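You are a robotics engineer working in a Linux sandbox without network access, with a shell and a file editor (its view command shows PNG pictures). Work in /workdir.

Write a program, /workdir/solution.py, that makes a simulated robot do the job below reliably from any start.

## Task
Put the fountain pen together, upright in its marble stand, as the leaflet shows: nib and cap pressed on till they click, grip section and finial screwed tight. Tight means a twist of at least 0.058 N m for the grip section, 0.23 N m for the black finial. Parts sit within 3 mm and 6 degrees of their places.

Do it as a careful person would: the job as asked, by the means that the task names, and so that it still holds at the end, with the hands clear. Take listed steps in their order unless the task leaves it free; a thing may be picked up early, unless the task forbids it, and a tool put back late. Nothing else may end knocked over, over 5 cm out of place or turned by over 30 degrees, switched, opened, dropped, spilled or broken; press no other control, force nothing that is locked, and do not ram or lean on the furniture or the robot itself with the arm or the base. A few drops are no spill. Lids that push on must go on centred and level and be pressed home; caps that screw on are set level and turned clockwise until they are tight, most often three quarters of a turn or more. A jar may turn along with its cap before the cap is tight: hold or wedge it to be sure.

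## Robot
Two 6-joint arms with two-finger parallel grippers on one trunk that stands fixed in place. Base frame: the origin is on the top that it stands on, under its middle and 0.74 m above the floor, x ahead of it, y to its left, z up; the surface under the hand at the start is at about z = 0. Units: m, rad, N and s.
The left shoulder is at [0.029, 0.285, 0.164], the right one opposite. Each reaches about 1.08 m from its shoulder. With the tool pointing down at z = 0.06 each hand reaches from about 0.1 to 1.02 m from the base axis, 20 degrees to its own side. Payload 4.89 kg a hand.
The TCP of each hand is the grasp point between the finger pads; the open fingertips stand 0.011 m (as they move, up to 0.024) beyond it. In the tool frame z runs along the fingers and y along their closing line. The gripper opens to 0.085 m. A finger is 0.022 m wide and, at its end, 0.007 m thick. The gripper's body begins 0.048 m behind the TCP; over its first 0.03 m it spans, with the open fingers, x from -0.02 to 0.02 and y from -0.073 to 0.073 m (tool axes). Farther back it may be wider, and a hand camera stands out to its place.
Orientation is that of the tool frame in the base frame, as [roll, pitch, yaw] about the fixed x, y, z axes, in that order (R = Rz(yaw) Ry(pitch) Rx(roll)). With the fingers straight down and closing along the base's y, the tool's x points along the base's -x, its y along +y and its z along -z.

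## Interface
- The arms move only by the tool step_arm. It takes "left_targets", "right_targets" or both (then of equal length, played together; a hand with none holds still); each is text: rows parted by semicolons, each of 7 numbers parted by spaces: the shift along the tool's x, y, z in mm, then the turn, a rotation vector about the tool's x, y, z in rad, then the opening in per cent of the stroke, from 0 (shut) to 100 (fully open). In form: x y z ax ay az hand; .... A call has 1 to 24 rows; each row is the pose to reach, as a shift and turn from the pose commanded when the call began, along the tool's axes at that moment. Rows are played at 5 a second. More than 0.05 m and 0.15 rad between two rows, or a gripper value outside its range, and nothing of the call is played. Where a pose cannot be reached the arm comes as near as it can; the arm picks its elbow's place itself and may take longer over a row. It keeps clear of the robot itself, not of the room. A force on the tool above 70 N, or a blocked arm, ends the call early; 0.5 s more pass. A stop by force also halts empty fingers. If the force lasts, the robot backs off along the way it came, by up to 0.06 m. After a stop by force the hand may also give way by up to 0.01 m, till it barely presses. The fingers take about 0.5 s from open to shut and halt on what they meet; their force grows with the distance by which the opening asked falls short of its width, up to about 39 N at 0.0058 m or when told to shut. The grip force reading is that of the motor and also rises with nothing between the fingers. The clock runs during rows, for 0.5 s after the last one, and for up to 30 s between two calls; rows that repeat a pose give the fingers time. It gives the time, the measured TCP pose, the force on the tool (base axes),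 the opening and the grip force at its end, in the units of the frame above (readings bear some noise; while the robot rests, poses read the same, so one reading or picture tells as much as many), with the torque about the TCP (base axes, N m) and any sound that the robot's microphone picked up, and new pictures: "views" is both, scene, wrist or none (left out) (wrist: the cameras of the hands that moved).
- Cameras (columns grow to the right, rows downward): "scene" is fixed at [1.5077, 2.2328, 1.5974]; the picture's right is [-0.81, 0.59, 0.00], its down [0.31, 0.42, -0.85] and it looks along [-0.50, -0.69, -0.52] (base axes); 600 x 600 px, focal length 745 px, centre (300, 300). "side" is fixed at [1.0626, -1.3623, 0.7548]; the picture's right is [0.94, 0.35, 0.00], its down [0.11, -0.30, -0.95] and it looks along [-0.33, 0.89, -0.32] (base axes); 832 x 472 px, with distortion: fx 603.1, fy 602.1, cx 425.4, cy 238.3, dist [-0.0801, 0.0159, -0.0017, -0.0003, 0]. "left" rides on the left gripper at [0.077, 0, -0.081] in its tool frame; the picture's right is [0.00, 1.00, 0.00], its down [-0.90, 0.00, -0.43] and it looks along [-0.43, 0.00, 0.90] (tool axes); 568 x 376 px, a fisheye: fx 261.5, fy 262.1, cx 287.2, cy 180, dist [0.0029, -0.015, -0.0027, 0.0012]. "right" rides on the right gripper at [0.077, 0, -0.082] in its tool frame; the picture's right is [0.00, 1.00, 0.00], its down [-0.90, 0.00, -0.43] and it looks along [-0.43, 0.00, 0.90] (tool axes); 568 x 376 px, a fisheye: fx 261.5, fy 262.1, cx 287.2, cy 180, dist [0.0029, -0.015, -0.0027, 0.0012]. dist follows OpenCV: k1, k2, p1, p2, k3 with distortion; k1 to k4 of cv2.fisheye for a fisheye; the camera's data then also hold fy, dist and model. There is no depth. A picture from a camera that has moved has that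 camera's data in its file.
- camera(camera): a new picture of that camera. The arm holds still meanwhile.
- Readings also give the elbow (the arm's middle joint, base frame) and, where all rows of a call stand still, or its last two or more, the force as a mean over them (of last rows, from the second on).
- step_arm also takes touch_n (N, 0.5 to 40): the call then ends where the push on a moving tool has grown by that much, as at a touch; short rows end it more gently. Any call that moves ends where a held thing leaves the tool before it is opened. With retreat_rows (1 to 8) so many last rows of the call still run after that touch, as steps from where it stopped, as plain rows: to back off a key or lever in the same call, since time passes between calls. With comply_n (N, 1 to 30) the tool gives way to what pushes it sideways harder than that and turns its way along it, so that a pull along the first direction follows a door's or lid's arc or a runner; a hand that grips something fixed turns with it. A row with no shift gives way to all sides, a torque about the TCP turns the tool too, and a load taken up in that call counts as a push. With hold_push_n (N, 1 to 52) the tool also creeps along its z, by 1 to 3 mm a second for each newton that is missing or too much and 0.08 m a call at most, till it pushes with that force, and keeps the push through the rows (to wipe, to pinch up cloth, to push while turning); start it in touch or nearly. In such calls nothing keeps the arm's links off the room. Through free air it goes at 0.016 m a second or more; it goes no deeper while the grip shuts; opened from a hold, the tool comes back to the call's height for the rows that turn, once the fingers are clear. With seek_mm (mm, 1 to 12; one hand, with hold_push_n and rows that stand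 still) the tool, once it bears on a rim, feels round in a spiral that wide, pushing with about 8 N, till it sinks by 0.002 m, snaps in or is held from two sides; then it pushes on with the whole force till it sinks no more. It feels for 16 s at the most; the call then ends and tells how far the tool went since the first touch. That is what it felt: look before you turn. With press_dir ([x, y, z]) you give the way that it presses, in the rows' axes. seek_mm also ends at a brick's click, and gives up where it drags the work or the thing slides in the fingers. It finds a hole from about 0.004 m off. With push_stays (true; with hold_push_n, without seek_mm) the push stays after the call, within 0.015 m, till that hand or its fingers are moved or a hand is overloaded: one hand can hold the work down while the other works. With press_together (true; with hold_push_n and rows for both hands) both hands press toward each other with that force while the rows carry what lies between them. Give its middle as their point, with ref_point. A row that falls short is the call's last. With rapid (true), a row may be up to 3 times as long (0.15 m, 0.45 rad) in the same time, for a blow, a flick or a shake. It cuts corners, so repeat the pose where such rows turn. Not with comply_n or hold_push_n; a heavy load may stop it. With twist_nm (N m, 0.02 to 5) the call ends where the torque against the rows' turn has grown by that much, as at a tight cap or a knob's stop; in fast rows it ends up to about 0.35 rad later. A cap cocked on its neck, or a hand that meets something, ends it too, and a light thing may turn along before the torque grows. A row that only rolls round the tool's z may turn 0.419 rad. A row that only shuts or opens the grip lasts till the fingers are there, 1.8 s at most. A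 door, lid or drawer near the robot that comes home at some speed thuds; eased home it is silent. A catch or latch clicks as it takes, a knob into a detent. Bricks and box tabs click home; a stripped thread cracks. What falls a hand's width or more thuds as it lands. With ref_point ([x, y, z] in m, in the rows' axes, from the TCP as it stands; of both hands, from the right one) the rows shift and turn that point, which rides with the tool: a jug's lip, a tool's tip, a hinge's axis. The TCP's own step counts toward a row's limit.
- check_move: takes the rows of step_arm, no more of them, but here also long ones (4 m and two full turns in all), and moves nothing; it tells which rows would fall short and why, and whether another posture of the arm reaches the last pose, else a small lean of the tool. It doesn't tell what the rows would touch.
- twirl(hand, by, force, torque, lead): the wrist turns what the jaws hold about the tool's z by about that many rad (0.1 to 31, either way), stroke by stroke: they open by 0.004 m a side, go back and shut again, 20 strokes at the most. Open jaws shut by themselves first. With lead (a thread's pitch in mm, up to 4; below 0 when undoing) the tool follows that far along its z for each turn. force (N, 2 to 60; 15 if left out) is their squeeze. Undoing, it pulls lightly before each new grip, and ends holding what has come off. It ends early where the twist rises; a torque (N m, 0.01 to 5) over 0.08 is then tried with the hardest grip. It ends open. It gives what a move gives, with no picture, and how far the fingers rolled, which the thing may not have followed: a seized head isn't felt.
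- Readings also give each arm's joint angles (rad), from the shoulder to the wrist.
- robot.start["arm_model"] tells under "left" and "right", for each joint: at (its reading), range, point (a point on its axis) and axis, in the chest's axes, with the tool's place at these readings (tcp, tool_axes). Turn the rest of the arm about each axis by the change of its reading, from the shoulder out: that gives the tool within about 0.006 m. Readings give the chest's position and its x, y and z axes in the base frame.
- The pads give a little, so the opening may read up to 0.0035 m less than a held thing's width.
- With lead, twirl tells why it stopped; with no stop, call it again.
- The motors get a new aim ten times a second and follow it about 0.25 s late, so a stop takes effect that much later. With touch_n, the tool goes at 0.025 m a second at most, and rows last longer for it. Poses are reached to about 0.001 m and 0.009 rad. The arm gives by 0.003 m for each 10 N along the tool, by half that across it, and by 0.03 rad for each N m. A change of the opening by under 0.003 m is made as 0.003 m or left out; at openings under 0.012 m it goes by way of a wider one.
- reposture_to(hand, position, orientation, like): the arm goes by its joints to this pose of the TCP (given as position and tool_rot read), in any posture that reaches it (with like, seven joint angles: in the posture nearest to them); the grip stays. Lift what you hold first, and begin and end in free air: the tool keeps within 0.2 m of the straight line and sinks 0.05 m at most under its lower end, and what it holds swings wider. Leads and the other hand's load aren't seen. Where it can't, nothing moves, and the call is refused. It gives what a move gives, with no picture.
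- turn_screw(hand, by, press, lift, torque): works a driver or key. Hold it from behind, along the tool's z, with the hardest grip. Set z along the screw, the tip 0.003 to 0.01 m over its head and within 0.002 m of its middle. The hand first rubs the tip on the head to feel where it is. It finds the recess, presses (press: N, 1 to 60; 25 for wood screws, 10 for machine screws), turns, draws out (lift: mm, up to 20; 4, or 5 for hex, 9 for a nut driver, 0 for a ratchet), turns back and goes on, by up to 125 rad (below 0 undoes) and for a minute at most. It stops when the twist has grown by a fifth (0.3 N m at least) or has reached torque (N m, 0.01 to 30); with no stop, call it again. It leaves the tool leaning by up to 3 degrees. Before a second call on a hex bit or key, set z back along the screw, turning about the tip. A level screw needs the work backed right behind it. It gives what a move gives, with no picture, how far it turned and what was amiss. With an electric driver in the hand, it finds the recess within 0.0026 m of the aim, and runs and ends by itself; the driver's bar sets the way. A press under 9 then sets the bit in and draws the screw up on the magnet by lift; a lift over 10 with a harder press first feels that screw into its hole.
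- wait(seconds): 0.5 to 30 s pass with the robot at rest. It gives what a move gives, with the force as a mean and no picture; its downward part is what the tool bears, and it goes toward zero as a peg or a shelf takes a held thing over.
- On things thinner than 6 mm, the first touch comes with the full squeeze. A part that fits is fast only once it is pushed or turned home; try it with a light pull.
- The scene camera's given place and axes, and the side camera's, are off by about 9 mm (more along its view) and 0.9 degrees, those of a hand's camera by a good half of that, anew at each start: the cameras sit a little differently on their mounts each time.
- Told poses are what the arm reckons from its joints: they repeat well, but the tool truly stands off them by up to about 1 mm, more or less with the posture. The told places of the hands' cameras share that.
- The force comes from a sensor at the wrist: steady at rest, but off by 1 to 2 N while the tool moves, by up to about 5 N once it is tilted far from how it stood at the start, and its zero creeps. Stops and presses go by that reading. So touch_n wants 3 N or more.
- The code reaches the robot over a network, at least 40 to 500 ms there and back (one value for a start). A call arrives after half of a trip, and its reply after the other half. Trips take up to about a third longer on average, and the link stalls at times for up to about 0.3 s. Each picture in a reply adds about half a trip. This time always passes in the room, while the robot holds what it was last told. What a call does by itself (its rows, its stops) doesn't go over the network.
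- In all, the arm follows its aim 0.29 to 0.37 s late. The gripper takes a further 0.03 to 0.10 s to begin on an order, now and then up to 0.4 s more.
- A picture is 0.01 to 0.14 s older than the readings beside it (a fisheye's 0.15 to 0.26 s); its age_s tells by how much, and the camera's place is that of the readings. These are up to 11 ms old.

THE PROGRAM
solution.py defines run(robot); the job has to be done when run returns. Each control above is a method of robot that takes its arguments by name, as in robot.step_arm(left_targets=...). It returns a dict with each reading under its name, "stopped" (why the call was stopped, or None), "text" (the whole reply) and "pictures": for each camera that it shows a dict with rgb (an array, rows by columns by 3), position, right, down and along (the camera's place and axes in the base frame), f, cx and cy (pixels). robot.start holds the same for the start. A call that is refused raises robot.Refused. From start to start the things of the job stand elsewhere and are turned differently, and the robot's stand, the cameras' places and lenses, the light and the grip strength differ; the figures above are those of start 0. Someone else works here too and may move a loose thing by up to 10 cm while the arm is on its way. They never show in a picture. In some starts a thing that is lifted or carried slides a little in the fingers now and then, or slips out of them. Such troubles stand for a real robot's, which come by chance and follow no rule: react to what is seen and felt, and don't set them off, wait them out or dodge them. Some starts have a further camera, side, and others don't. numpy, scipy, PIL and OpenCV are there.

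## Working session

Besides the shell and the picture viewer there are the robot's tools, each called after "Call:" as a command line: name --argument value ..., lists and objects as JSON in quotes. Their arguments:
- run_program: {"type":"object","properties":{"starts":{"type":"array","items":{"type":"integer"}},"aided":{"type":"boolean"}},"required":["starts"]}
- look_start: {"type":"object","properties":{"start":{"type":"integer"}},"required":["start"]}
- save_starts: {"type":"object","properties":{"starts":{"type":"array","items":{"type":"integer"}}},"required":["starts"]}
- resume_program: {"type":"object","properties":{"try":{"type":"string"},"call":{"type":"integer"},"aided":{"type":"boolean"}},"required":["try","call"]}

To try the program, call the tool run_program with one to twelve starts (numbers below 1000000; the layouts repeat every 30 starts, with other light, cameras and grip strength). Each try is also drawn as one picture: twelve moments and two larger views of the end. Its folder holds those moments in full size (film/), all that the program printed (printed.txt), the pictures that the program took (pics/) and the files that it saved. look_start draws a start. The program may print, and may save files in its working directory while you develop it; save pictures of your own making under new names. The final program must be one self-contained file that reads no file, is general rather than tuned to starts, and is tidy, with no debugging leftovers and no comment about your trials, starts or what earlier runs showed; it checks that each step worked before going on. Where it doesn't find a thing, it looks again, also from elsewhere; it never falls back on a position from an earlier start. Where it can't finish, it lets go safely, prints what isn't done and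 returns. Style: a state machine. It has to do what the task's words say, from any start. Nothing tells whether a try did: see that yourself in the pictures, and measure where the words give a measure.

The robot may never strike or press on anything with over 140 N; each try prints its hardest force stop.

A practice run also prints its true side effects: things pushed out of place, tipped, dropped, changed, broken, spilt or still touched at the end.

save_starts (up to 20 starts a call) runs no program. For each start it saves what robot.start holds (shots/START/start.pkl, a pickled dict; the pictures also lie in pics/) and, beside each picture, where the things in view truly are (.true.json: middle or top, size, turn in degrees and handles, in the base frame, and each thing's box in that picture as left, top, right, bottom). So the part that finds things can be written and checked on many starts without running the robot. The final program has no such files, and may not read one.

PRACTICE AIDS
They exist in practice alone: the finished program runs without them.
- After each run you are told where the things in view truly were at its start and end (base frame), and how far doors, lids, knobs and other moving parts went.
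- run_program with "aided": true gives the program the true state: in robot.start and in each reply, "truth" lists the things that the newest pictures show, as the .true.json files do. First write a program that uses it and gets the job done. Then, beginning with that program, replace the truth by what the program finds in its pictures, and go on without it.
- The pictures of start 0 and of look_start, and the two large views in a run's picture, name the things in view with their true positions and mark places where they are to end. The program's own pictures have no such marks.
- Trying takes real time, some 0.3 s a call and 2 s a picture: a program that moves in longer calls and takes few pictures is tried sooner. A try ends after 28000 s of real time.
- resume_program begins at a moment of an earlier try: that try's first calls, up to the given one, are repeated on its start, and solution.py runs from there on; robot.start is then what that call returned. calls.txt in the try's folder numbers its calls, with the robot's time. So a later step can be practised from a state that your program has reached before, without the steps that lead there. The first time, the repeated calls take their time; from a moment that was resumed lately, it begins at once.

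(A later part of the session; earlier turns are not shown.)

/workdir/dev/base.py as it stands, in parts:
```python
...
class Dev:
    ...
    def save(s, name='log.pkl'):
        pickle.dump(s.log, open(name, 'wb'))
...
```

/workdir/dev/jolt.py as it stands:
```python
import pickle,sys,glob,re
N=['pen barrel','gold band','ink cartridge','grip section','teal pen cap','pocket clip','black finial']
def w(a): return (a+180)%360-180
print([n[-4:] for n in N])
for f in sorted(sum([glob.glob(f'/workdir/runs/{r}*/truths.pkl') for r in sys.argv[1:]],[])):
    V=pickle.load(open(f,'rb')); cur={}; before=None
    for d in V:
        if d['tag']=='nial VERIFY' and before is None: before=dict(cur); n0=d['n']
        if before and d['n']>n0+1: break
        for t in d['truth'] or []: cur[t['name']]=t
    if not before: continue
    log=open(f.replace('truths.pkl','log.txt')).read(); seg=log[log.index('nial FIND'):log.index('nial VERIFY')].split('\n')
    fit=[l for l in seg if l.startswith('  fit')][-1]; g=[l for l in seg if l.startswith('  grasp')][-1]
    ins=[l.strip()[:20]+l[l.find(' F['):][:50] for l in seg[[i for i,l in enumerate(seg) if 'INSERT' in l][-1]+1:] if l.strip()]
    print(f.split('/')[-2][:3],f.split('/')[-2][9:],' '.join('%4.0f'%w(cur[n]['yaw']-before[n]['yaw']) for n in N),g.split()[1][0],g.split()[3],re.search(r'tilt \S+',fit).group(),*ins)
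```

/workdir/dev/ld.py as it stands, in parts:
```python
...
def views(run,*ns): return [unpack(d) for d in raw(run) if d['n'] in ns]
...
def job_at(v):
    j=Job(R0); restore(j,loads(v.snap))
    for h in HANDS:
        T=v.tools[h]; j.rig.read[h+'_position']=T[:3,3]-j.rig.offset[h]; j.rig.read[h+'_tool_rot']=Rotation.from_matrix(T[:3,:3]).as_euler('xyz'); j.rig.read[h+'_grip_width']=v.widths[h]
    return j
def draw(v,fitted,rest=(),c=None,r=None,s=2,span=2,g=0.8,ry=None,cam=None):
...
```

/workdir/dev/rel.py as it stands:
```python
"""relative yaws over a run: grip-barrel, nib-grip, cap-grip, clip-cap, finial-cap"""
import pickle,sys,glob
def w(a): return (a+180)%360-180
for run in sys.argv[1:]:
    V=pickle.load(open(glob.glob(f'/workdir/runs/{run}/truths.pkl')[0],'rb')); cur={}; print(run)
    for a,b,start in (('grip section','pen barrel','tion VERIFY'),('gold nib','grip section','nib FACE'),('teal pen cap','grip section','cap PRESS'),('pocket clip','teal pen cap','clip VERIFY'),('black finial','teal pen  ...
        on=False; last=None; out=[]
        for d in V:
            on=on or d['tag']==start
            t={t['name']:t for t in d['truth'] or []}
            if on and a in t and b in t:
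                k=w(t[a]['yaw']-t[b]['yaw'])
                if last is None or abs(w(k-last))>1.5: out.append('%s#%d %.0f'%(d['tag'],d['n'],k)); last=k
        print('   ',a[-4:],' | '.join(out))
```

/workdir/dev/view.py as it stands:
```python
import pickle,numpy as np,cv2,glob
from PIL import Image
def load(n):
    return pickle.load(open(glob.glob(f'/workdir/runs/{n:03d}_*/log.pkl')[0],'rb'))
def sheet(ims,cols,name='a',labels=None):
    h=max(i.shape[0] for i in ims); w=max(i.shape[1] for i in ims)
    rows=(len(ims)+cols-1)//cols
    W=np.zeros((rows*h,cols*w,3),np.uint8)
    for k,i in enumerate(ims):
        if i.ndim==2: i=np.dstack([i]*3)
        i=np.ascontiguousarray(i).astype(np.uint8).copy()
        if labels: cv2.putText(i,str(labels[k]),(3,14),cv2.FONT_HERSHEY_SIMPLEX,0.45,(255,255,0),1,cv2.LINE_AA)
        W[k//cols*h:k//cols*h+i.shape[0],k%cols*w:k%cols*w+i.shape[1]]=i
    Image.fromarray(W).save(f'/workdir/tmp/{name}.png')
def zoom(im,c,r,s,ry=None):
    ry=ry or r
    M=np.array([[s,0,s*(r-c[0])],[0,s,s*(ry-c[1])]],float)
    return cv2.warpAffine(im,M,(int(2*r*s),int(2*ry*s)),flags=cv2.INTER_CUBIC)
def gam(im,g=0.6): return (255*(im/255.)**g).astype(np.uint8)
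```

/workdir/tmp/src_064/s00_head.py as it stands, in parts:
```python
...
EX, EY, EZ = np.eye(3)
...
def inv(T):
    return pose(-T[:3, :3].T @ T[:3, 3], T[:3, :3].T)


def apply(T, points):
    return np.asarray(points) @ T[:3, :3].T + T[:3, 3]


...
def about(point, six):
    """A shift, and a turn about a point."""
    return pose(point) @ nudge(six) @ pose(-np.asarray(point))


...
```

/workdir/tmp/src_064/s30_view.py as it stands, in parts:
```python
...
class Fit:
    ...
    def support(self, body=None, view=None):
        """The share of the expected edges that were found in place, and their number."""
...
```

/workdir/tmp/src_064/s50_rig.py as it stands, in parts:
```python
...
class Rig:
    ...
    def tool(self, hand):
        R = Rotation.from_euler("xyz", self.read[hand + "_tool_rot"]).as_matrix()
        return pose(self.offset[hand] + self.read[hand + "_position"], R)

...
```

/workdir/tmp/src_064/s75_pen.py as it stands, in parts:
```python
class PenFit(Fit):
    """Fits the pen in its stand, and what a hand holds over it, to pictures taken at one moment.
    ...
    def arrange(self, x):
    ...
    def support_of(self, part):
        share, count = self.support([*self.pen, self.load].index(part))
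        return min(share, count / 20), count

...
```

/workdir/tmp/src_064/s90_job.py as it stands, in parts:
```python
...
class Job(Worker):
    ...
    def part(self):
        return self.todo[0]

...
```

```bash
cd /workdir; cat dev/lg.sh; bash dev/lg.sh 064_start106 "^nib FIND" 70; echo ------; bash dev/lg.sh 064_start100 "^idge FIND" 50
```

```text
# lg.sh run from-pattern lines
sed -n "/$2/,\$p" /workdir/runs/$1/log.txt | sed 's/ the force on the tool change//; s/  st \[[^]]*\]//; s/stopped in //; s/ r[0-9]*$//' | cut -c1-150 | head -${3:-40}
nib FIND #215 t501
  seen nial 0.80(2),  nib 0.69(1)
nib PICK #224 t529
  grasp right 2.6 (55.0, 0.0, 0.012, 0.0032) open 19
  TROUBLE the gold nib is not where it was
nib RECOVER #229 t546
nib FIND #229 t546
  seen nial 0.88(2),  nib 0.72(1)
nib FIND #236 t565
  seen  nib 0.62(1)
nib PICK #243 t592
nib SHOVE #243 t592
  TROUBLE the jaws can't get at the gold nib
nib RECOVER #243 t592
nib FIND #243 t592
  seen  nib 0.63(1)
nib PICK #247 t631
nib SHOVE #247 t631
  TROUBLE the jaws can't get at the gold nib
nib RECOVER #247 t631
nib FIND #247 t631
  seen  nib 0.73(1)
nib PICK #251 t671
nib SHOVE #251 t671
  TROUBLE the jaws can't get at the gold nib
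nib RECOVER #251 t671
nib FIND #251 t671
  seen  nib 0.68(1)
nib PICK #255 t708
nib SHOVE #255 t708
  TROUBLE the jaws can't get at the gold nib
nib RECOVER #255 t708
nib FIND #255 t708
  seen  nib 0.63(1)
nib PICK #260 t752
nib SHOVE #260 t752
  TROUBLE the jaws can't get at the gold nib
nib RECOVER #260 t752
nib FIND #260 t752
  seen  nib 0.67(1)
nib PICK #264 t793
nib SHOVE #264 t793
  TROUBLE the jaws can't get at the gold nib
nib RECOVER #264 t793
STOP
------
idge FIND #61 t129
  seen  nib 0.81(2), clip 0.67(1), band 0.58(2), idge 0.52(0)
idge PICK #67 t146
  grasp right 3.0 (0.0, 0.0, 0.057, 0.011) open 16
  w7.0
idge CARRY #73 t159
idge ALIGN #75 t175
  fit #77 0.55/55 all 0.65 [  1.    0.7 120.5] tilt 0.8 spin -0 dhold [ 0.6  0.5 -0.3] 1 st [ 0.3 -0.4] TRUE z121 t0 y0.0
idge ALIGN #79 t180
  fit #81 0.56/54 all 0.66 [  0.8   0.2 117.4] tilt 0.6 spin 0 dhold [0.6 0.2 7.2] 1 st [0.1 0.1] TRUE z110 t1 y0.0
idge CARRY #81 t180
idge LAY_DOWN #81 t180
  #85 row 11 (right hand):  F[-0.2, 0.0, 0.7] T[0.0, -0.04, 0.01] w7.0
idge FIND #87 t202
  seen idge 0.11(23)
idge SEARCH #92 t215
  seen idge 0.42(38)
idge SEARCH #95 t224
  seen idge 0.90(82)
idge FIND #97 t229
  seen band 0.81(1), clip 0.74(1), idge 0.49(69)
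idge FIND #103 t245
  seen idge 0.66(32)
idge FIND #109 t262
  seen idge 0.15(35)
idge SEARCH #114 t276
  seen idge 0.73(57)
idge SEARCH #117 t286
  seen idge 0.45(33), tion 0.27(13)
idge FIND #121 t298
  seen idge 0.31(55)
idge FIND #126 t308
  seen idge 0.44(34)
idge FIND #131 t321
  seen idge 0.15(59)
idge SEARCH #136 t333
  seen tion 0.86(1), band 0.78(1),  nib 0.70(1), idge 0.68(72), clip 0.42(2)
idge SEARCH #139 t342
  seen cap 0.79(1)
idge FIND #142 t355
idge SEARCH #142 t355
  seen clip 0.40(3), idge 0.01(203)
idge SEARCH #145 t365
  seen clip 0.54(3), band 0.51(1),  nib 0.50(1), idge 0.00(203)
idge SEARCH #147 t371
  seen nial 0.82(3), cap 0.75(1), idge 0.00(204)
idge SEARCH #151 t383
  seen tion 0.87(1), idge 0.23(15)
idge SEARCH #154 t392
  seen band 0.69(2),  nib 0.64(1), tion 0.39(7), idge 0.00(204)
```

```bash
cd /workdir/dev; python rel.py 064_start93 064_start102 064_start103 064_start116 064_start92 064_start111 064_start114 064_start119 064_start81 064_start97 2>&1 | cut -c1-220; python jolt.py 064 2>&1 | cut -c1-200
```

```text
064_start93
    tion tion VERIFY#161 -85 | tion SCREW#198 -138 | nib FIND#224 -84
     nib nib FACE#268 27
     cap cap PRESS#319 34
    clip clip VERIFY#360 -38 | clip FACE#382 -6
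    nial nial VERIFY#435 -12 | nial SCREW#471 -93 | nial SCREW#495 -175 | nial SQUARE#525 -7
064_start102
    tion tion VERIFY#155 -114 | tion SCREW#200 -165 | nib FIND#228 -113
     nib nib FACE#282 -20
     cap cap PRESS#354 -76
    clip clip VERIFY#404 162 | clip FACE#422 73 | clip FACE#439 57
    nial nial VERIFY#493 8 | nial SCREW#527 -71 | nial SCREW#545 -151 | nial SQUARE#567 11
064_start103
    tion tion VERIFY#151 -135 | tion SCREW#195 173 | nib FIND#223 -137
     nib nib FACE#274 96
     cap cap PRESS#324 -44
    clip clip VERIFY#370 149 | clip FACE#397 138
    nial nial VERIFY#454 -31 | nial SCREW#493 -111 | nial SCREW#512 168 | nial SQUARE#534 -27
064_start116
    tion tion VERIFY#152 -133 | tion SCREW#195 175 | nib FIND#233 -135
     nib nib FACE#297 16
     cap cap PRESS#351 124
    clip clip VERIFY#386 -87 | clip FACE#404 -107
    nial nial VERIFY#465 -161 | nial SCREW#506 117 | nial SCREW#524 36 | nial SQUARE#548 -157
064_start92
    tion tion VERIFY#141 45 | tion SCREW#184 -8 | nib FIND#213 37
     nib nib FACE#265 162
     cap cap PRESS#317 23
    clip clip VERIFY#356 111 | clip FACE#375 138 | nial SQUARE#517 136
    nial nial VERIFY#425 -41 | nial SCREW#469 -122 | nial SCREW#489 157 | nial SQUARE#517 -47
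064_start111
    tion tion VERIFY#171 -14 | tion SCREW#219 -66 | nib FIND#249 -24
     nib nib FACE#300 0
     cap cap PRESS#352 25
    clip clip VERIFY#435 -13 | clip FACE#458 -26
    nial nial VERIFY#504 -25 | nial SCREW#546 -104 | nial SCREW#569 175 | nial SQUARE#594 -19
064_start114
    tion tion VERIFY#153 -106 | tion SCREW#203 -157 | nib FIND#231 -113
     nib nib FACE#275 -32
     cap cap PRESS#331 73
    clip clip VERIFY#372 -106 | nial SCREW#433 -97
    nial nial VERIFY#415 -177 | nial SCREW#456 103 | nial SCREW#474 23 | nial SQUARE#497 -180
064_start119
    tion tion VERIFY#134 -136 | tion SCREW#170 175 | nib FIND#197 -138
     nib nib FACE#286 -36
     cap cap PRESS#339 154
    clip clip VERIFY#384 173 | nial REFACE#449 170
    nial nial VERIFY#430 -15 | nial SCREW#483 -99 | nial SCREW#502 -179 | nial SQUARE#532 -11
064_start81
    tion tion VERIFY#145 -16 | tion SCREW#183 -66 | nib FIND#217 -15
     nib nib FACE#264 -5
     cap cap PRESS#321 19
    clip clip VERIFY#386 170 | clip FACE#408 -26 | nial VERIFY#451 -29 | nial REFACE#472 -25
    nial nial VERIFY#451 -14 | nial SCREW#502 -93 | nial SCREW#520 -172 | nial SQUARE#542 -10
064_start97
    tion tion VERIFY#145 -96 | tion SCREW#182 -148 | nib FIND#210 -101
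     nib nib FACE#278 2
     cap 
    clip clip VERIFY#379 154 | clip FACE#403 144 | nial VERIFY#442 153 | nial REFACE#457 141
    nial nial VERIFY#442 -129 | nial SCREW#495 150 | nial SCREW#513 69 | nial SQUARE#544 -134
['rrel', 'band', 'idge', 'tion', ' cap', 'clip', 'nial']
064 102   -1    0   -1    0    0   -1    0 l (0.0, tilt 0.5
064 103    0    0    0    1    1    0    0 l (0.0, tilt 0.6
064 111   -1    0    0    0    0    0   -1 l (0.0, tilt 0.3
064 114    0    0    1    0    0    1    0 r (0.0, tilt 0.2
064 116    0    0    0    0    0    0    0 l (0.0, tilt 0.2
064 119    2    2    4    2    2    3    0 l (0.0, tilt 0.6
064 81   -1    0   -3    0   -1   -4   -1 l (0.0, tilt 0.5
064 92    0    1    1    1    1    0    1 l (0.0, tilt 0.8
064 93    0    0    0    0    0    0    0 r (0.0, tilt 0.3
064 97    2    2    5    0    2   11   -2 l (0.0, tilt 0.4
```

```bash
cd /workdir/dev; cat ../src/s70_find.py; cat ../src/s40_arm.py
```

```text
# ---------------------------------------------------------------------------
# Finding the board and the parts in pictures
# ---------------------------------------------------------------------------

VIEW_SIGMA = [0.0004] * 3 + [0.001] * 3
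AROUND = np.array([EX, -EX, EY, -EY])
RING = np.array([[x, y, 0] for x in (-1, 0, 1) for y in (-1, 0, 1) if x or y])
PEG_MIDDLES = np.array([apply(T, shape.middle) for shape, T in PEGS])
# Points by whose colours the stand and the board are found.
STAND_MARKS = [(RING * [0.03, 0.04, 0] + 0.022 * EZ, WHITE), (np.outer([0.034, 0.042, 0.05], EZ), GOLD),
               (RING * [0.065, 0.075, 0], MAT)]
PEG_MARKS = [(PEG_MIDDLES, WOOD), (PEG_MIDDLES * [1, 1, 0] - 0.035 * EX, MAT)]


def mat_points(board):
    return apply(board, grid(np.arange(-0.15, 0.18, 0.01), np.arange(-0.35, 0.36, 0.01), [0.0]))


class Search:
    """Scores poses of a body by the colours in some pictures, leaving out what other bodies hide."""

    def __init__(self, views, hiding=()):
        self.views = views
        self.depths = [view.clear_depth(view.hands() + list(hiding)) for view in views]

    def pixels(self, index, points, alone=False):
        """Rows and columns of some points in a picture, and which show there (alone: with no other body behind)."""
        view = self.views[index]
        column, row = np.moveaxis(np.clip(view.project(points) + 0.5, 0, view.size - 1).astype(int), -1, 0)
        needed = FAR if alone else np.linalg.norm(points - view.T[:3, 3], axis=-1)
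        return row, column, self.depths[index][row, column] >= needed

    def best_views(self, part, T):
        """The indices of the three nearest pictures that show enough of a part."""
        points = apply(T, part.skin[::7])
        distances = [np.linalg.norm(view.T[:3, 3] - part.middle(T)) for view in self.views]
        return [index for index in np.argsort(distances) if self.pixels(index, points)[2].mean() > 0.4][:3]

    def colour(self, index, part, T):
        """How well a picture has a part's colours where it should show it."""
        view = self.views[index]
        points, materials = surface(part.shape, T, view.T[:3, 3])
        row, column, shows = self.pixels(index, apply(T, points))
        return view.maps[materials, row, column][shows].sum() / (shows.sum() + 1)

    def shares(self, poses, points, materials, surround=0.0):
        """For each pose, how well some points look like their materials (more than their surroundings do)."""
        world = points @ poses[:, :3, :3].transpose(0, 2, 1) + poses[:, None, :3, 3]
        like, shown = [], []
        for index, view in enumerate(self.views):
            row, column, shows = self.pixels(index, world, alone=True)
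            like.append(view.maps[materials, row, column] - surround * view.broad[materials, row // 4, column // 4])
            shown.append(shows)
        like, shown = np.array(like), np.array(shown)
        return (like * shown).sum((0, 2)) / (shown.sum((0, 2)) + 0.1) * np.minimum(shown.any(0).mean(1) + 0.4, 1)


def find_marks(views, marks, yaws):
    """The pose, on the mat's level, in which some (points, material) marks look most like their materials; or None."""
    search = Search(views)

    def best(xs, ys, yaws):
        poses = np.array([turn(EZ, yaw) for yaw in yaws])[None].repeat(len(xs) * len(ys), 0)
        poses[:, :, :3, 3] = grid(xs, ys, [MAT_TOP])[:, None]
        poses = poses.reshape(-1, 4, 4)
        merit = np.prod([search.shares(poses, *group) + 0.05 for group in marks], axis=0)
        return poses[merit.argmax()], merit.max()

    rough = best(np.arange(0.3, 0.8, 0.006), np.arange(-0.35, 0.35, 0.006), sorted(yaws, key=abs))[0]
    near = np.arange(-0.012, 0.0121, 0.002)
    T, merit = best(rough[0, 3] + near, rough[1, 3] + near, spin_of(rough) + np.array(sorted(range(-12, 13), key=abs)))
    return T if merit > 0.47 ** len(marks) else None


def calibrate(rig, scene, views):
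    """Fit the board's pose, how the cameras sit on the hands, and how far the hands stand off their told poses."""
    sigma = [0.01, 0.01, 0.02] + ([0.001, 0.001, 0.0004] + [0.005] * 3 + [0.01] * 3) * 2 + VIEW_SIGMA * len(views)

    def unpack(x):
        by_hand = dict(zip(HANDS, x[3:21].reshape(2, 9)))
        return (scene.board @ planar(*x[:3]), {hand: by_hand[hand][:3] for hand in HANDS},
                {hand: rig.mount[hand] @ nudge(by_hand[hand][3:]) for hand in HANDS})

    def model(x):
        board, offset, mount = unpack(x)
        fixtures = [(shape, board @ T) for shape, T in PEGS + STAND]
        rest = [(SHEET, board)] + [(part.shape, board @ part.holder) for part in PARTS if part.holder is not None]
        out = []
        for view, error in zip(views, x[21:].reshape(-1, 6)):
            tool = shifted(view.tools[view.hand], offset[view.hand]) @ nudge(error)
            out.append((tool @ mount[view.hand], [(hand_shape(view.widths[view.hand]), tool)] + fixtures, rest))
        return out

    fit = Fit(views, model, sigma, spans=(14, 12, 10, 8, 6, 4, 3, 2, 2))
    for view, (camera, fitted, _) in zip(views, model(fit.x)):
        view.T, view.tools[view.hand] = camera, fitted[0][1]
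    scene.board, offset, rig.mount = unpack(fit.x)
    scene.site = scene.stand = scene.board
    rig.offset = {hand: rig.offset[hand] + offset[hand] for hand in HANDS}
    return fit


def track(T, bodies, rest, views, doubt=1.0):
    """The pose of some bodies on the level, followed where pictures show them a little elsewhere; None if far off."""
    def model(x):
        carried = [(shape, T @ planar(*x[:3]) @ inv(T) @ place) for shape, place in bodies]
        return [(view.T @ nudge(error), carried, rest + view.hands()) for view, error in zip(views, x[3:].reshape(-1, 6))]

    fit = Fit(views, model, [0.004, 0.004, 0.01 * doubt] + VIEW_SIGMA * len(views), spans=(10, 7, 5, 3, 2))
    share, count = fit.support()
    if share > 0.5 and count > 130 / np.sqrt(doubt) and np.linalg.norm(fit.x[:3] * [1, 1, 0.2]) > 0.002:
        return T @ planar(*fit.x[:3])
    return T if share > 0.3 or len(fit.owner) < 120 else None


def follow(scene, views, doubt=1.0):
    """Check the poses of the board and the stand against some pictures."""
    board = track(scene.board, scene.pegs(), scene.on_stand() + scene.lying_about() + [(SHEET, scene.board)], views, doubt)
    if board is None:
        raise Moved("the board is not where it was")
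    scene.move_board(board)
    stand = track(scene.stand, scene.on_stand(), scene.pegs() + scene.lying_about() + [(SHEET, board)], views, doubt)
    if stand is None:
        raise Moved("the stand is not where it was")
    scene.stand = stand


def surface(shape, T, eye):
    """Points on a shape as an eye sees it, and their materials."""
    eye = apply(inv(T), eye)
    line = np.linspace(-shape.reach, shape.reach, 60)
    rays = unit(shape.middle + grid(line, line, [0.0]) @ axes(shape.middle - eye, [0.3, 0.5, 0.8]).T - eye)
    depth, material = shape.cast(eye, rays)
    hit = np.flatnonzero(np.isfinite(depth))
    weight = np.bincount(material[hit])[material[hit]] ** -0.5
    chosen = np.random.default_rng(0).choice(hit, 64, p=weight / weight.sum())
    return eye + rays[chosen] * depth[chosen, None], material[chosen]


def ground(board, points):
    """The height of what lies under some points: the marble, the mat or the top."""
    local = apply(inv(board), points)[..., :2]
    on = [((local > shape.bounds[0, :2]) & (local < shape.bounds[1, :2])).all(-1) for shape in (MARBLE, SHEET)]
    return np.select(on, [MAT_TOP + MARBLE.bounds[1, 2], MAT_TOP], 0.0)


def sunk(part, T, board):
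    """How deep a part in some pose would reach into what lies under it."""
    points = apply(T, part.balls[:, :3])
    inset = [ground(board, points + by) for by in 3 * MM * AROUND]
    return (np.min(inset, axis=0) - points[:, 2]).max()


def guesses(part, search, board):
    """(merit, pose) for the ways in which a part may lie where the pictures show its colour."""
    found = []
    for rest in [*part.rests, *part.slants]:
        points, materials = surface(part.shape, rest, EZ)
        colour = np.bincount(materials).argmax()
        own = apply(rest, points[materials == colour])
        anchor = own[np.linalg.norm(own - own.mean(0), axis=1).argmin()]
        spots = []
        for view, depth in zip(search.views, search.depths):
            rays = view.rays(np.argwhere((view.maps[colour] > 0.6) & (depth >= FAR))[:, ::-1].astype(float))
            rays = rays[rays[:, 2] < -0.45]
            for level in (0.0, MAT_TOP, MAT_TOP + MARBLE.bounds[1, 2]):
                hits = view.T[:3, 3] + rays * ((level + anchor[2] - view.T[2, 3]) / rays[:, 2:])
                hits[:, 2] = level
                local = np.abs(apply(inv(board), hits)[:, :2] - [0.01, 0])
                borne = np.abs([ground(board, hits + by) - level for by in 0.012 * AROUND]).min(0) < MM
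                spots.append(hits[borne & (local < [0.2, 0.5]).all(1)])
        spots = np.vstack(spots)
        spots = spots[np.unique((spots[:, :2] // 0.0025) @ [1, 1000], return_index=True)[1]]
        if not len(spots):
            continue
        at_spots = np.tile(pose(anchor[2] * EZ), (len(spots), 1, 1))
        at_spots[:, :3, 3] += spots
        spots = spots[np.argsort(-search.shares(at_spots, MM * AROUND, colour, 1.0))[:300]]
        yaws = [0] if abs(rest[2, 2]) > 0.99 and not part.front else np.arange(0, 360, 10)
        poses = np.array([turn(EZ, yaw) @ shifted(rest, -anchor * [1, 1, 0]) for yaw in yaws])[None].repeat(len(spots), 0)
        poses[:, :, :3, 3] += spots[:, None]
        rough = search.shares(poses.reshape(-1, 4, 4), points[:16], materials[:16], 1.0).reshape(len(spots), -1)
        poses = poses[np.arange(len(spots))[:, None], np.argsort(-rough)[:, :3]].reshape(-1, 4, 4)
        found += zip(search.shares(poses, points, materials, 1.0), poses)
    return sorted(found, key=lambda guess: -guess[0])


def apart(part, A, B):
    return np.linalg.norm(part.middle(A) - part.middle(B))


def alike(part, A, B):
    """Whether two poses of a part are near enough to lead to the same fit."""
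    turned_alike = angle(A[:3, 2], B[:3, 2]) < 30 and not (part.front and angle(A[:3, 0], B[:3, 0]) > 50)
    return turned_alike and apart(part, A, B) < 0.007


def levelled(part, T):
    """A pose tipped about the part's middle into the nearest of its rests."""
    up, ups = T[2, :3], [rest[2, :3] for rest in part.rests]
    if not part.front:
        ups = [np.hypot(*u[:2]) * heading(azimuth_of(up)) + u[2] * EZ for u in ups]
    nearest = max(ups, key=lambda u: u @ up)
    axis = np.cross(nearest, up)
    return T @ about(part.shape.middle, [0, 0, 0, *axis / (np.linalg.norm(axis) + 1e-12) * np.radians(angle(nearest, up))])


def grounded(part, T, board):
    return shifted(T, sunk(part, T, board) * EZ)


def settled(part, T, board):
    """A fitted pose, put exactly into a rest if it is near enough to one."""
    rest = grounded(part, levelled(part, T), board)
    near = angle(rest[:3, 2], T[:3, 2]) < 5 and angle(rest[:3, 0], T[:3, 0]) < 18 and apart(part, rest, T) < 0.002
    return rest if near else T


def refine(part, T, views, others, level=False):
    """Fit a loose part's pose, or only slide it on the level; the last picture counts as exact."""
    middle = part.middle(T)
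    sigma = [0.003, 0.003, 1e-6, 1e-6, 1e-6, 0.1, 1e-6] if level else [0.003, 0.003, 0.001, 0.08, 0.08, 0.15, 0.3]
    sigma[6] = sigma[6] if part.front else 1e-6
    rests = [others + view.hands() for view in views]

    def placed_by(x):
        return about(middle, x[:6]) @ T @ pose(R=rot(x[6] * EZ))

    def model(x):
        body, errors = [(part.shape, placed_by(x))], np.append(x[7:], [0, 0, 0]).reshape(-1, 3)
        return [(shifted(view.T, error), body, rest) for view, error, rest in zip(views, errors, rests)]

    fit = Fit(views, model, sigma + [0.0004] * 3 * (len(views) - 1), spans=(5, 3.5, 2.5, 2, 2))
    return placed_by(fit.x), fit


def sightings(part, search, board, fixed):
    """(merit, pose) of the places where the pictures may show a loose part, among bodies known for sure."""
    starts, solids = [], Solids.of(fixed)
    for merit, T in guesses(part, search, board):
        if merit < 0.15 or len(starts) == 16:
            break
        near = [other for other in starts if apart(part, T, other) < 0.035]
        if len(near) < 6 and not any(alike(part, T, other) for other in near):
            starts.append(T)

    def judge(start, at_home=False):
        views = search.best_views(part, start)
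        if not views:
            return 0.0, start
        T, fit = refine(part, start, [search.views[i] for i in views[::-1]], fixed + [(SHEET, board)], level=at_home)
        share, count = fit.support()
        colour = np.mean(sorted(search.colour(i, part, T) for i in views)[-2:])
        depth, room = sunk(part, T, board), solids.room(placed(T, part.balls))
        likely = 1.3 if at_home else ramp(depth, -0.02, -0.004) * ramp(depth, 0.007, 0.003) * ramp(room, -0.005, -0.002)
        return share * min(count / 25, 1) * (0.3 + 0.7 * colour) * likely, T

    found = sorted(map(judge, starts), key=lambda sighting: -sighting[0])
    found += [judge(part.end_for_end(T)) for _, T in found[:2] if part in (GRIP, FINIAL)]
    return found if part.holder is None else [judge(board @ part.holder, at_home=True)] + found


def locate(scene, views, parts):
    """For each of some loose parts that the pictures may show: (merit, pose).  No two get the same thing."""
    fixed = scene.bodies(without=parts)
    search = Search(views, [body for body in fixed if body[0] is not MARBLE])
    found = [(merit, part, T) for part in parts for merit, T in sightings(part, search, scene.board, fixed)]
    seen = {}
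    for merit, part, T in sorted(found, key=lambda sighting: -sighting[0]):
        taken = [Solids.of([(other.shape, place)]).distances(apply(T, part.skin)).min(0) < MM
                 for other, (_, place) in seen.items()]
        if part not in seen and all(inside.mean() < 0.15 for inside in taken):
            seen[part] = merit, settled(part, T, scene.board)
    return seen


# ---------------------------------------------------------------------------
# The arms: joints, and room to move in
# ---------------------------------------------------------------------------

class Arm:
    """Joint model of an arm in its usual posture: elbow up, wrist not flipped."""

    UPPER, FORE, SHOULDER, ASIDE, WRIST, TOOL = 0.425, 0.392, 0.138, 0.134, 0.1, 0.242

    def __init__(self, start, hand):
        model = start["arm_model"][hand]
        self.mirror = np.array([1.0, -SIDE[hand], 1.0])
        self.base = (np.array(model["point"][0]) + start["chest position"]) * self.mirror
        self.low, self.high = np.delete(np.array(model["range"]), 2, axis=0).T + [[0.06], [-0.06]]
        self.low[2], self.low[4], self.high[4] = 0.3, 0.3, np.pi - 0.3

    def forward(self, q):
        """The tool's pose, and the line through the middles of the links."""
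        out, side = heading(np.degrees(q[0])), heading(np.degrees(q[0]) + 90)
        elbow = self.base + self.UPPER * (np.sin(q[1]) * out + np.cos(q[1]) * EZ)
        wrist = elbow + self.FORE * (np.sin(q[1] + q[2]) * out + np.cos(q[1] + q[2]) * EZ)
        dip = q[1] + q[2] - q[3]
        link = np.cos(dip) * out - np.sin(dip) * EZ
        centre = wrist + self.ASIDE * side + self.WRIST * link
        z = np.cos(q[4]) * side - np.sin(q[4]) * (np.sin(dip) * out + np.cos(dip) * EZ)
        x = -np.cos(q[5]) * link - np.sin(q[5]) * np.cross(z, link)
        chain = np.array([self.base + self.SHOULDER * side, elbow + self.SHOULDER * side, elbow, wrist,
                          wrist + self.ASIDE * side, wrist + self.ASIDE * side - 0.02 * link, centre,
                          centre - 0.02 * z, centre + 0.13 * z])
        return pose((centre + self.TOOL * z) * self.mirror, axes(z * self.mirror, x * self.mirror)), chain * self.mirror

    def ahead(self, q):
        """How far the wrist is out from the base's axis; near it, the arm would have to swing round."""
        return self.UPPER * np.sin(q[1]) + self.FORE * np.sin(q[1] + q[2]) + self.WRIST * np.cos(q[1] + q[2] - q[3])

    def joints(self, T, strict=True):
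        """Joint angles for a pose of the tool, or None; strictly, only inside their ranges."""
        x, z = T[:3, 0] * self.mirror, T[:3, 2] * self.mirror
        centre = T[:3, 3] * self.mirror - self.TOOL * z - self.base
        radius = np.hypot(*centre[:2])
        if radius < self.ASIDE + 0.05:
            return None
        pan = np.arctan2(centre[1], centre[0]) - np.arcsin(self.ASIDE / radius)
        out, side = heading(np.degrees(pan)), heading(np.degrees(pan) + 90)
        dip = np.arctan2(-z @ out, -z[2])
        link = np.cos(dip) * out - np.sin(dip) * EZ
        wrist = centre - self.WRIST * link
        ahead, up = wrist @ out, wrist[2]
        cosine = (ahead ** 2 + up ** 2 - self.UPPER ** 2 - self.FORE ** 2) / (2 * self.UPPER * self.FORE)
        if abs(cosine) > 1:
            return None
        elbow = np.arccos(cosine)
        lift = np.arctan2(ahead, up) - np.arctan2(self.FORE * np.sin(elbow), self.UPPER + self.FORE * cosine)
        q = np.array([pan, lift, elbow, (lift + elbow - dip + 1.33) % (2 * np.pi) - 1.33,
                      np.arccos(np.clip(z @ side, -1, 1)), np.arctan2(-x @ np.cross(z, link), -x @ link)])
        return q if not strict or ((q > self.low) & (q < self.high)).all() else None


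LINKS = [(0.054, 22), (0.064, 4), (0.046, 12), (0.048, 5), (0.048, 1), (0.046, 4), (0.046, 1), (0.046, 6)]
LONG_LINKS, FOREARM = slice(0, 43), slice(30, 43)


def link_balls(chain):
    """Balls (x, y, z, radius) that cover an arm down to its gripper, its shoulder's cap and its elbow's berth."""
    inward = chain[1] - chain[2]
    return np.vstack([np.r_[chain[0] + 0.15 * inward, 0.06], np.r_[chain[1] + 0.2 * inward, 0.09]]
                     + [np.c_[a + np.outer(np.arange(n + 1) / n, b - a), np.full(n + 1, radius)]
                        for a, b, (radius, n) in zip(chain, chain[1:], LINKS)])


def finger_tip(width):
    """How far beyond the TCP the fingers end at an opening."""
    return -0.0327 + np.sqrt(0.05715 ** 2 - (width / 2 - 0.0064) ** 2)


def hand_balls(width):
    """Balls that cover a gripper at an opening, in the tool's frame; its pads are bare points."""
    w, tip = width / 2 / MM, finger_tip(width) / MM
    knuckle = np.array([w + 29, tip - 46])
    elbow = np.array([63 + 0.05 * w, -58 - 0.52 * w])
    finger = [(x, w + y, tip - z, 0) for x in (-11, -5.5, 0, 5.5, 11) for y in (0, 7.5) for z in (0, 5, 11, 18, 27, 37)]
    finger += [(x, w + 10, tip - z, 4.5) for x in (-4, 4) for z in (9, 16, 23, 30)]
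    finger += [(x, w + y, tip - 45, 8) for x in (-12, 0, 12) for y in (10, 24)]
    finger += [(x, *(knuckle + t * (elbow - knuckle)), 8) for x in (-10, 10) for t in (0.25, 0.5, 0.75, 1)]
    finger += [(x, (w + 10) * (1 - t) + 14 * t, (tip - 45) * (1 - t) - 70 * t, 9) for x in (-12, 12) for t in (0.33, 0.66)]
    finger += [(0, 22, -70, 24), (0, 45, -72, 16)]
    body = [(0, 0, -100, 40), (-48, 0, -92, 21), (-48, 0, -112, 21), (52, 0, -104, 10), (66, 0, -98, 10), (83, 0, -92, 22)]
    finger = np.array(finger)
    return np.vstack([finger, finger * [1, -1, 1, 1], body]) * MM


@functools.lru_cache(maxsize=64)
def hand_shape(width):
    """A gripper as the cameras see it: only the inner faces of its pads give edges."""
    w, tip = width / 2 / MM + 0.08, finger_tip(width) / MM
    finger = [(-10.3, 10.3, w, w + 1.3, tip - 37.5, tip, PAD), (-10.31, 10.31, w + 1.3, w + 7.5, tip - 37.5, tip + 0.01, DIM),
              (-9, 9, w + 6, w + 17, tip - 42, tip - 2, DIM), (-22, 22, w - 1, w + 39, tip - 55, tip - 39, DIM),
              (-20, 20, 0, 75, -90, tip - 50, DIM)]
    mirrored = [(x0, x1, -y0, -y1, *rest) for x0, x1, y0, y1, *rest in finger]
    return Shape(boxes=finger + mirrored + [(-42, 42, -42, 42, -290, -50, DIM), (-70, 100, -20, 20, -125, -95, DIM)])


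def placed(T, balls):
    return np.c_[apply(T, balls[:, :3]), balls[:, 3]]


class Solids:
    """Boxes (pose, half sizes) and drums (pose, radius, half height), each with a margin to keep."""

    def __init__(self, boxes=(), drums=()):
        self.boxes, self.drums = list(boxes), list(drums)
        items = self.boxes + [(T, (r, r, half), margin) for T, r, half, margin in drums]
        frames = np.array([inv(T) for T, _, _ in items])
        self.R, self.p = frames[:, :3, :3], frames[:, :3, 3:]
        self.half = np.array([half for _, half, _ in items])[..., None]
        self.margin = np.array([margin for _, _, margin in items])[:, None]

    @classmethod
    def of(cls, bodies, boxes=()):
        """The solids that cover some (shape, pose) bodies, along with further boxes."""
        return cls([*boxes, *[(T @ pose(middle), half, 0.0) for shape, T in bodies for middle, half in shape.boxes()]],
                   [(T @ pose(z * EZ), r, half, 0.0) for shape, T in bodies for z, r, half in shape.drums()])

    def distances(self, points):
        """From each solid, less its margin, to each point."""
        d = np.abs(self.R @ points.T + self.p)
        drums = d[len(self.boxes):]
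        drums[:, 0] = np.sqrt(drums[:, 0] ** 2 + drums[:, 1] ** 2)
        drums[:, 1] = -1.0
        d -= self.half
        return np.sqrt((np.maximum(d, 0) ** 2).sum(1)) + np.minimum(d.max(1), 0) - self.margin

    def room(self, balls):
        return (self.distances(balls[:, :3]) - balls[:, 3]).min()

    def near(self, point, reach):
        close = self.distances(point[None])[:, 0] < reach
        return Solids(itertools.compress(self.boxes, close), list(itertools.compress(self.drums, close[len(self.boxes):])))


def room_between(a, b):
    """The least distance between two sets of balls."""
    square = (a[:, :3] ** 2).sum(1)[:, None] + (b[:, :3] ** 2).sum(1) - 2 * a[:, :3] @ b[:, :3].T
    return (np.sqrt(np.maximum(square, 0)) - a[:, 3:] - b[:, 3]).min()
```

```bash
cd /workdir/dev; cat > ../tmp/q1.py <<'E'
exec(open('/workdir/dev/ld.py').read())
V=views('064_start100',80,81); j=job_at(V[-1]); hand='right'; part,hold=j.scene.held[hand]
middle = apply(hold, part.zone.mean() * EZ)
slides = [np.zeros(6)] + [sign * np.r_[way] for sign in (1, -1) for way in ((0, 0, 0.006, 0, 0, 0), (0.006, 0, 0, 0, 0, 0), (0, 0, 0, 0, 0.3, 0))]
ims=[]
for six in slides:
    for spans in ((4, 3, 2.5, 2, 2), (10, 7, 5, 3.5, 2.5, 2, 2)):
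        f=PenFit(j.rig,j.scene,V,hand,None,about(middle,six)@hold,spans)
        T=inv(f.axis)@f.tool@f.hold
        print(six,spans[0],'%.2f/%d all %.2f'%(*f.support_of(part),f.support()[0]),'score %.1f'%(np.prod(f.support_of(part))*f.support()[0]),(T[:3,3]*1e3).round(1))
f=PenFit(j.rig,j.scene,V,hand,None,hold,(4,3,2.5,2,2))
for v,(cam,fitted,rest) in zip(V,f.arrange(f.x)):
    ims.append(draw(v,fitted,rest,c=apply(j.scene.stand,[0,0,0.135]),r=90,ry=130,s=3,cam=cam))
    ims.append(draw(v,[],c=apply(j.scene.stand,[0,0,0.135]),r=90,ry=130,s=3,cam=cam))
Image.fromarray(np.hstack(ims)).save('/workdir/tmp/a.png')
E
python ../tmp/q1.py
```

```text
[0. 0. 0. 0. 0. 0.] 4 0.53/57 all 0.65 score 19.7 [  0.7   0.3 110.3]
[0. 0. 0. 0. 0. 0.] 10 0.53/57 all 0.65 score 19.4 [  0.7   0.3 110.3]
[0.    0.    0.006 0.    0.    0.   ] 4 0.51/57 all 0.64 score 18.8 [  0.8   0.2 104.4]
[0.    0.    0.006 0.    0.    0.   ] 10 0.51/57 all 0.64 score 18.7 [  0.7   0.2 104.4]
[0.006 0.    0.    0.    0.    0.   ] 4 0.22/24 all 0.59 score 3.3 [  3.4  -0.9 109.9]
[0.006 0.    0.    0.    0.    0.   ] 10 0.51/56 all 0.64 score 18.5 [  0.4   0.4 110.3]
[0.  0.  0.  0.  0.3 0. ] 4 0.23/23 all 0.59 score 3.3 [  9.7  -5.  111.3]
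[0.  0.  0.  0.  0.3 0. ] 10 0.30/31 all 0.60 score 5.5 [  4.9  -2.1 110.7]
[-0.    -0.    -0.006 -0.    -0.    -0.   ] 4 0.56/54 all 0.66 score 20.2 [  0.8   0.2 117.4]
[-0.    -0.    -0.006 -0.    -0.    -0.   ] 10 0.56/54 all 0.66 score 19.9 [  0.8   0.2 117.3]
[-0.006 -0.    -0.    -0.    -0.    -0.   ] 4 0.48/47 all 0.64 score 14.4 [ -5.7   3.2 109.6]
[-0.006 -0.    -0.    -0.    -0.    -0.   ] 10 0.50/49 all 0.68 score 16.8 [  0.9   0.2 110.7]
[-0.  -0.  -0.  -0.  -0.3 -0. ] 4 0.38/37 all 0.62 score 8.9 [-11.3   5.3 110.3]
[-0.  -0.  -0.  -0.  -0.3 -0. ] 10 0.39/42 all 0.62 score 10.3 [ -9.7   4.4 109.8]
```

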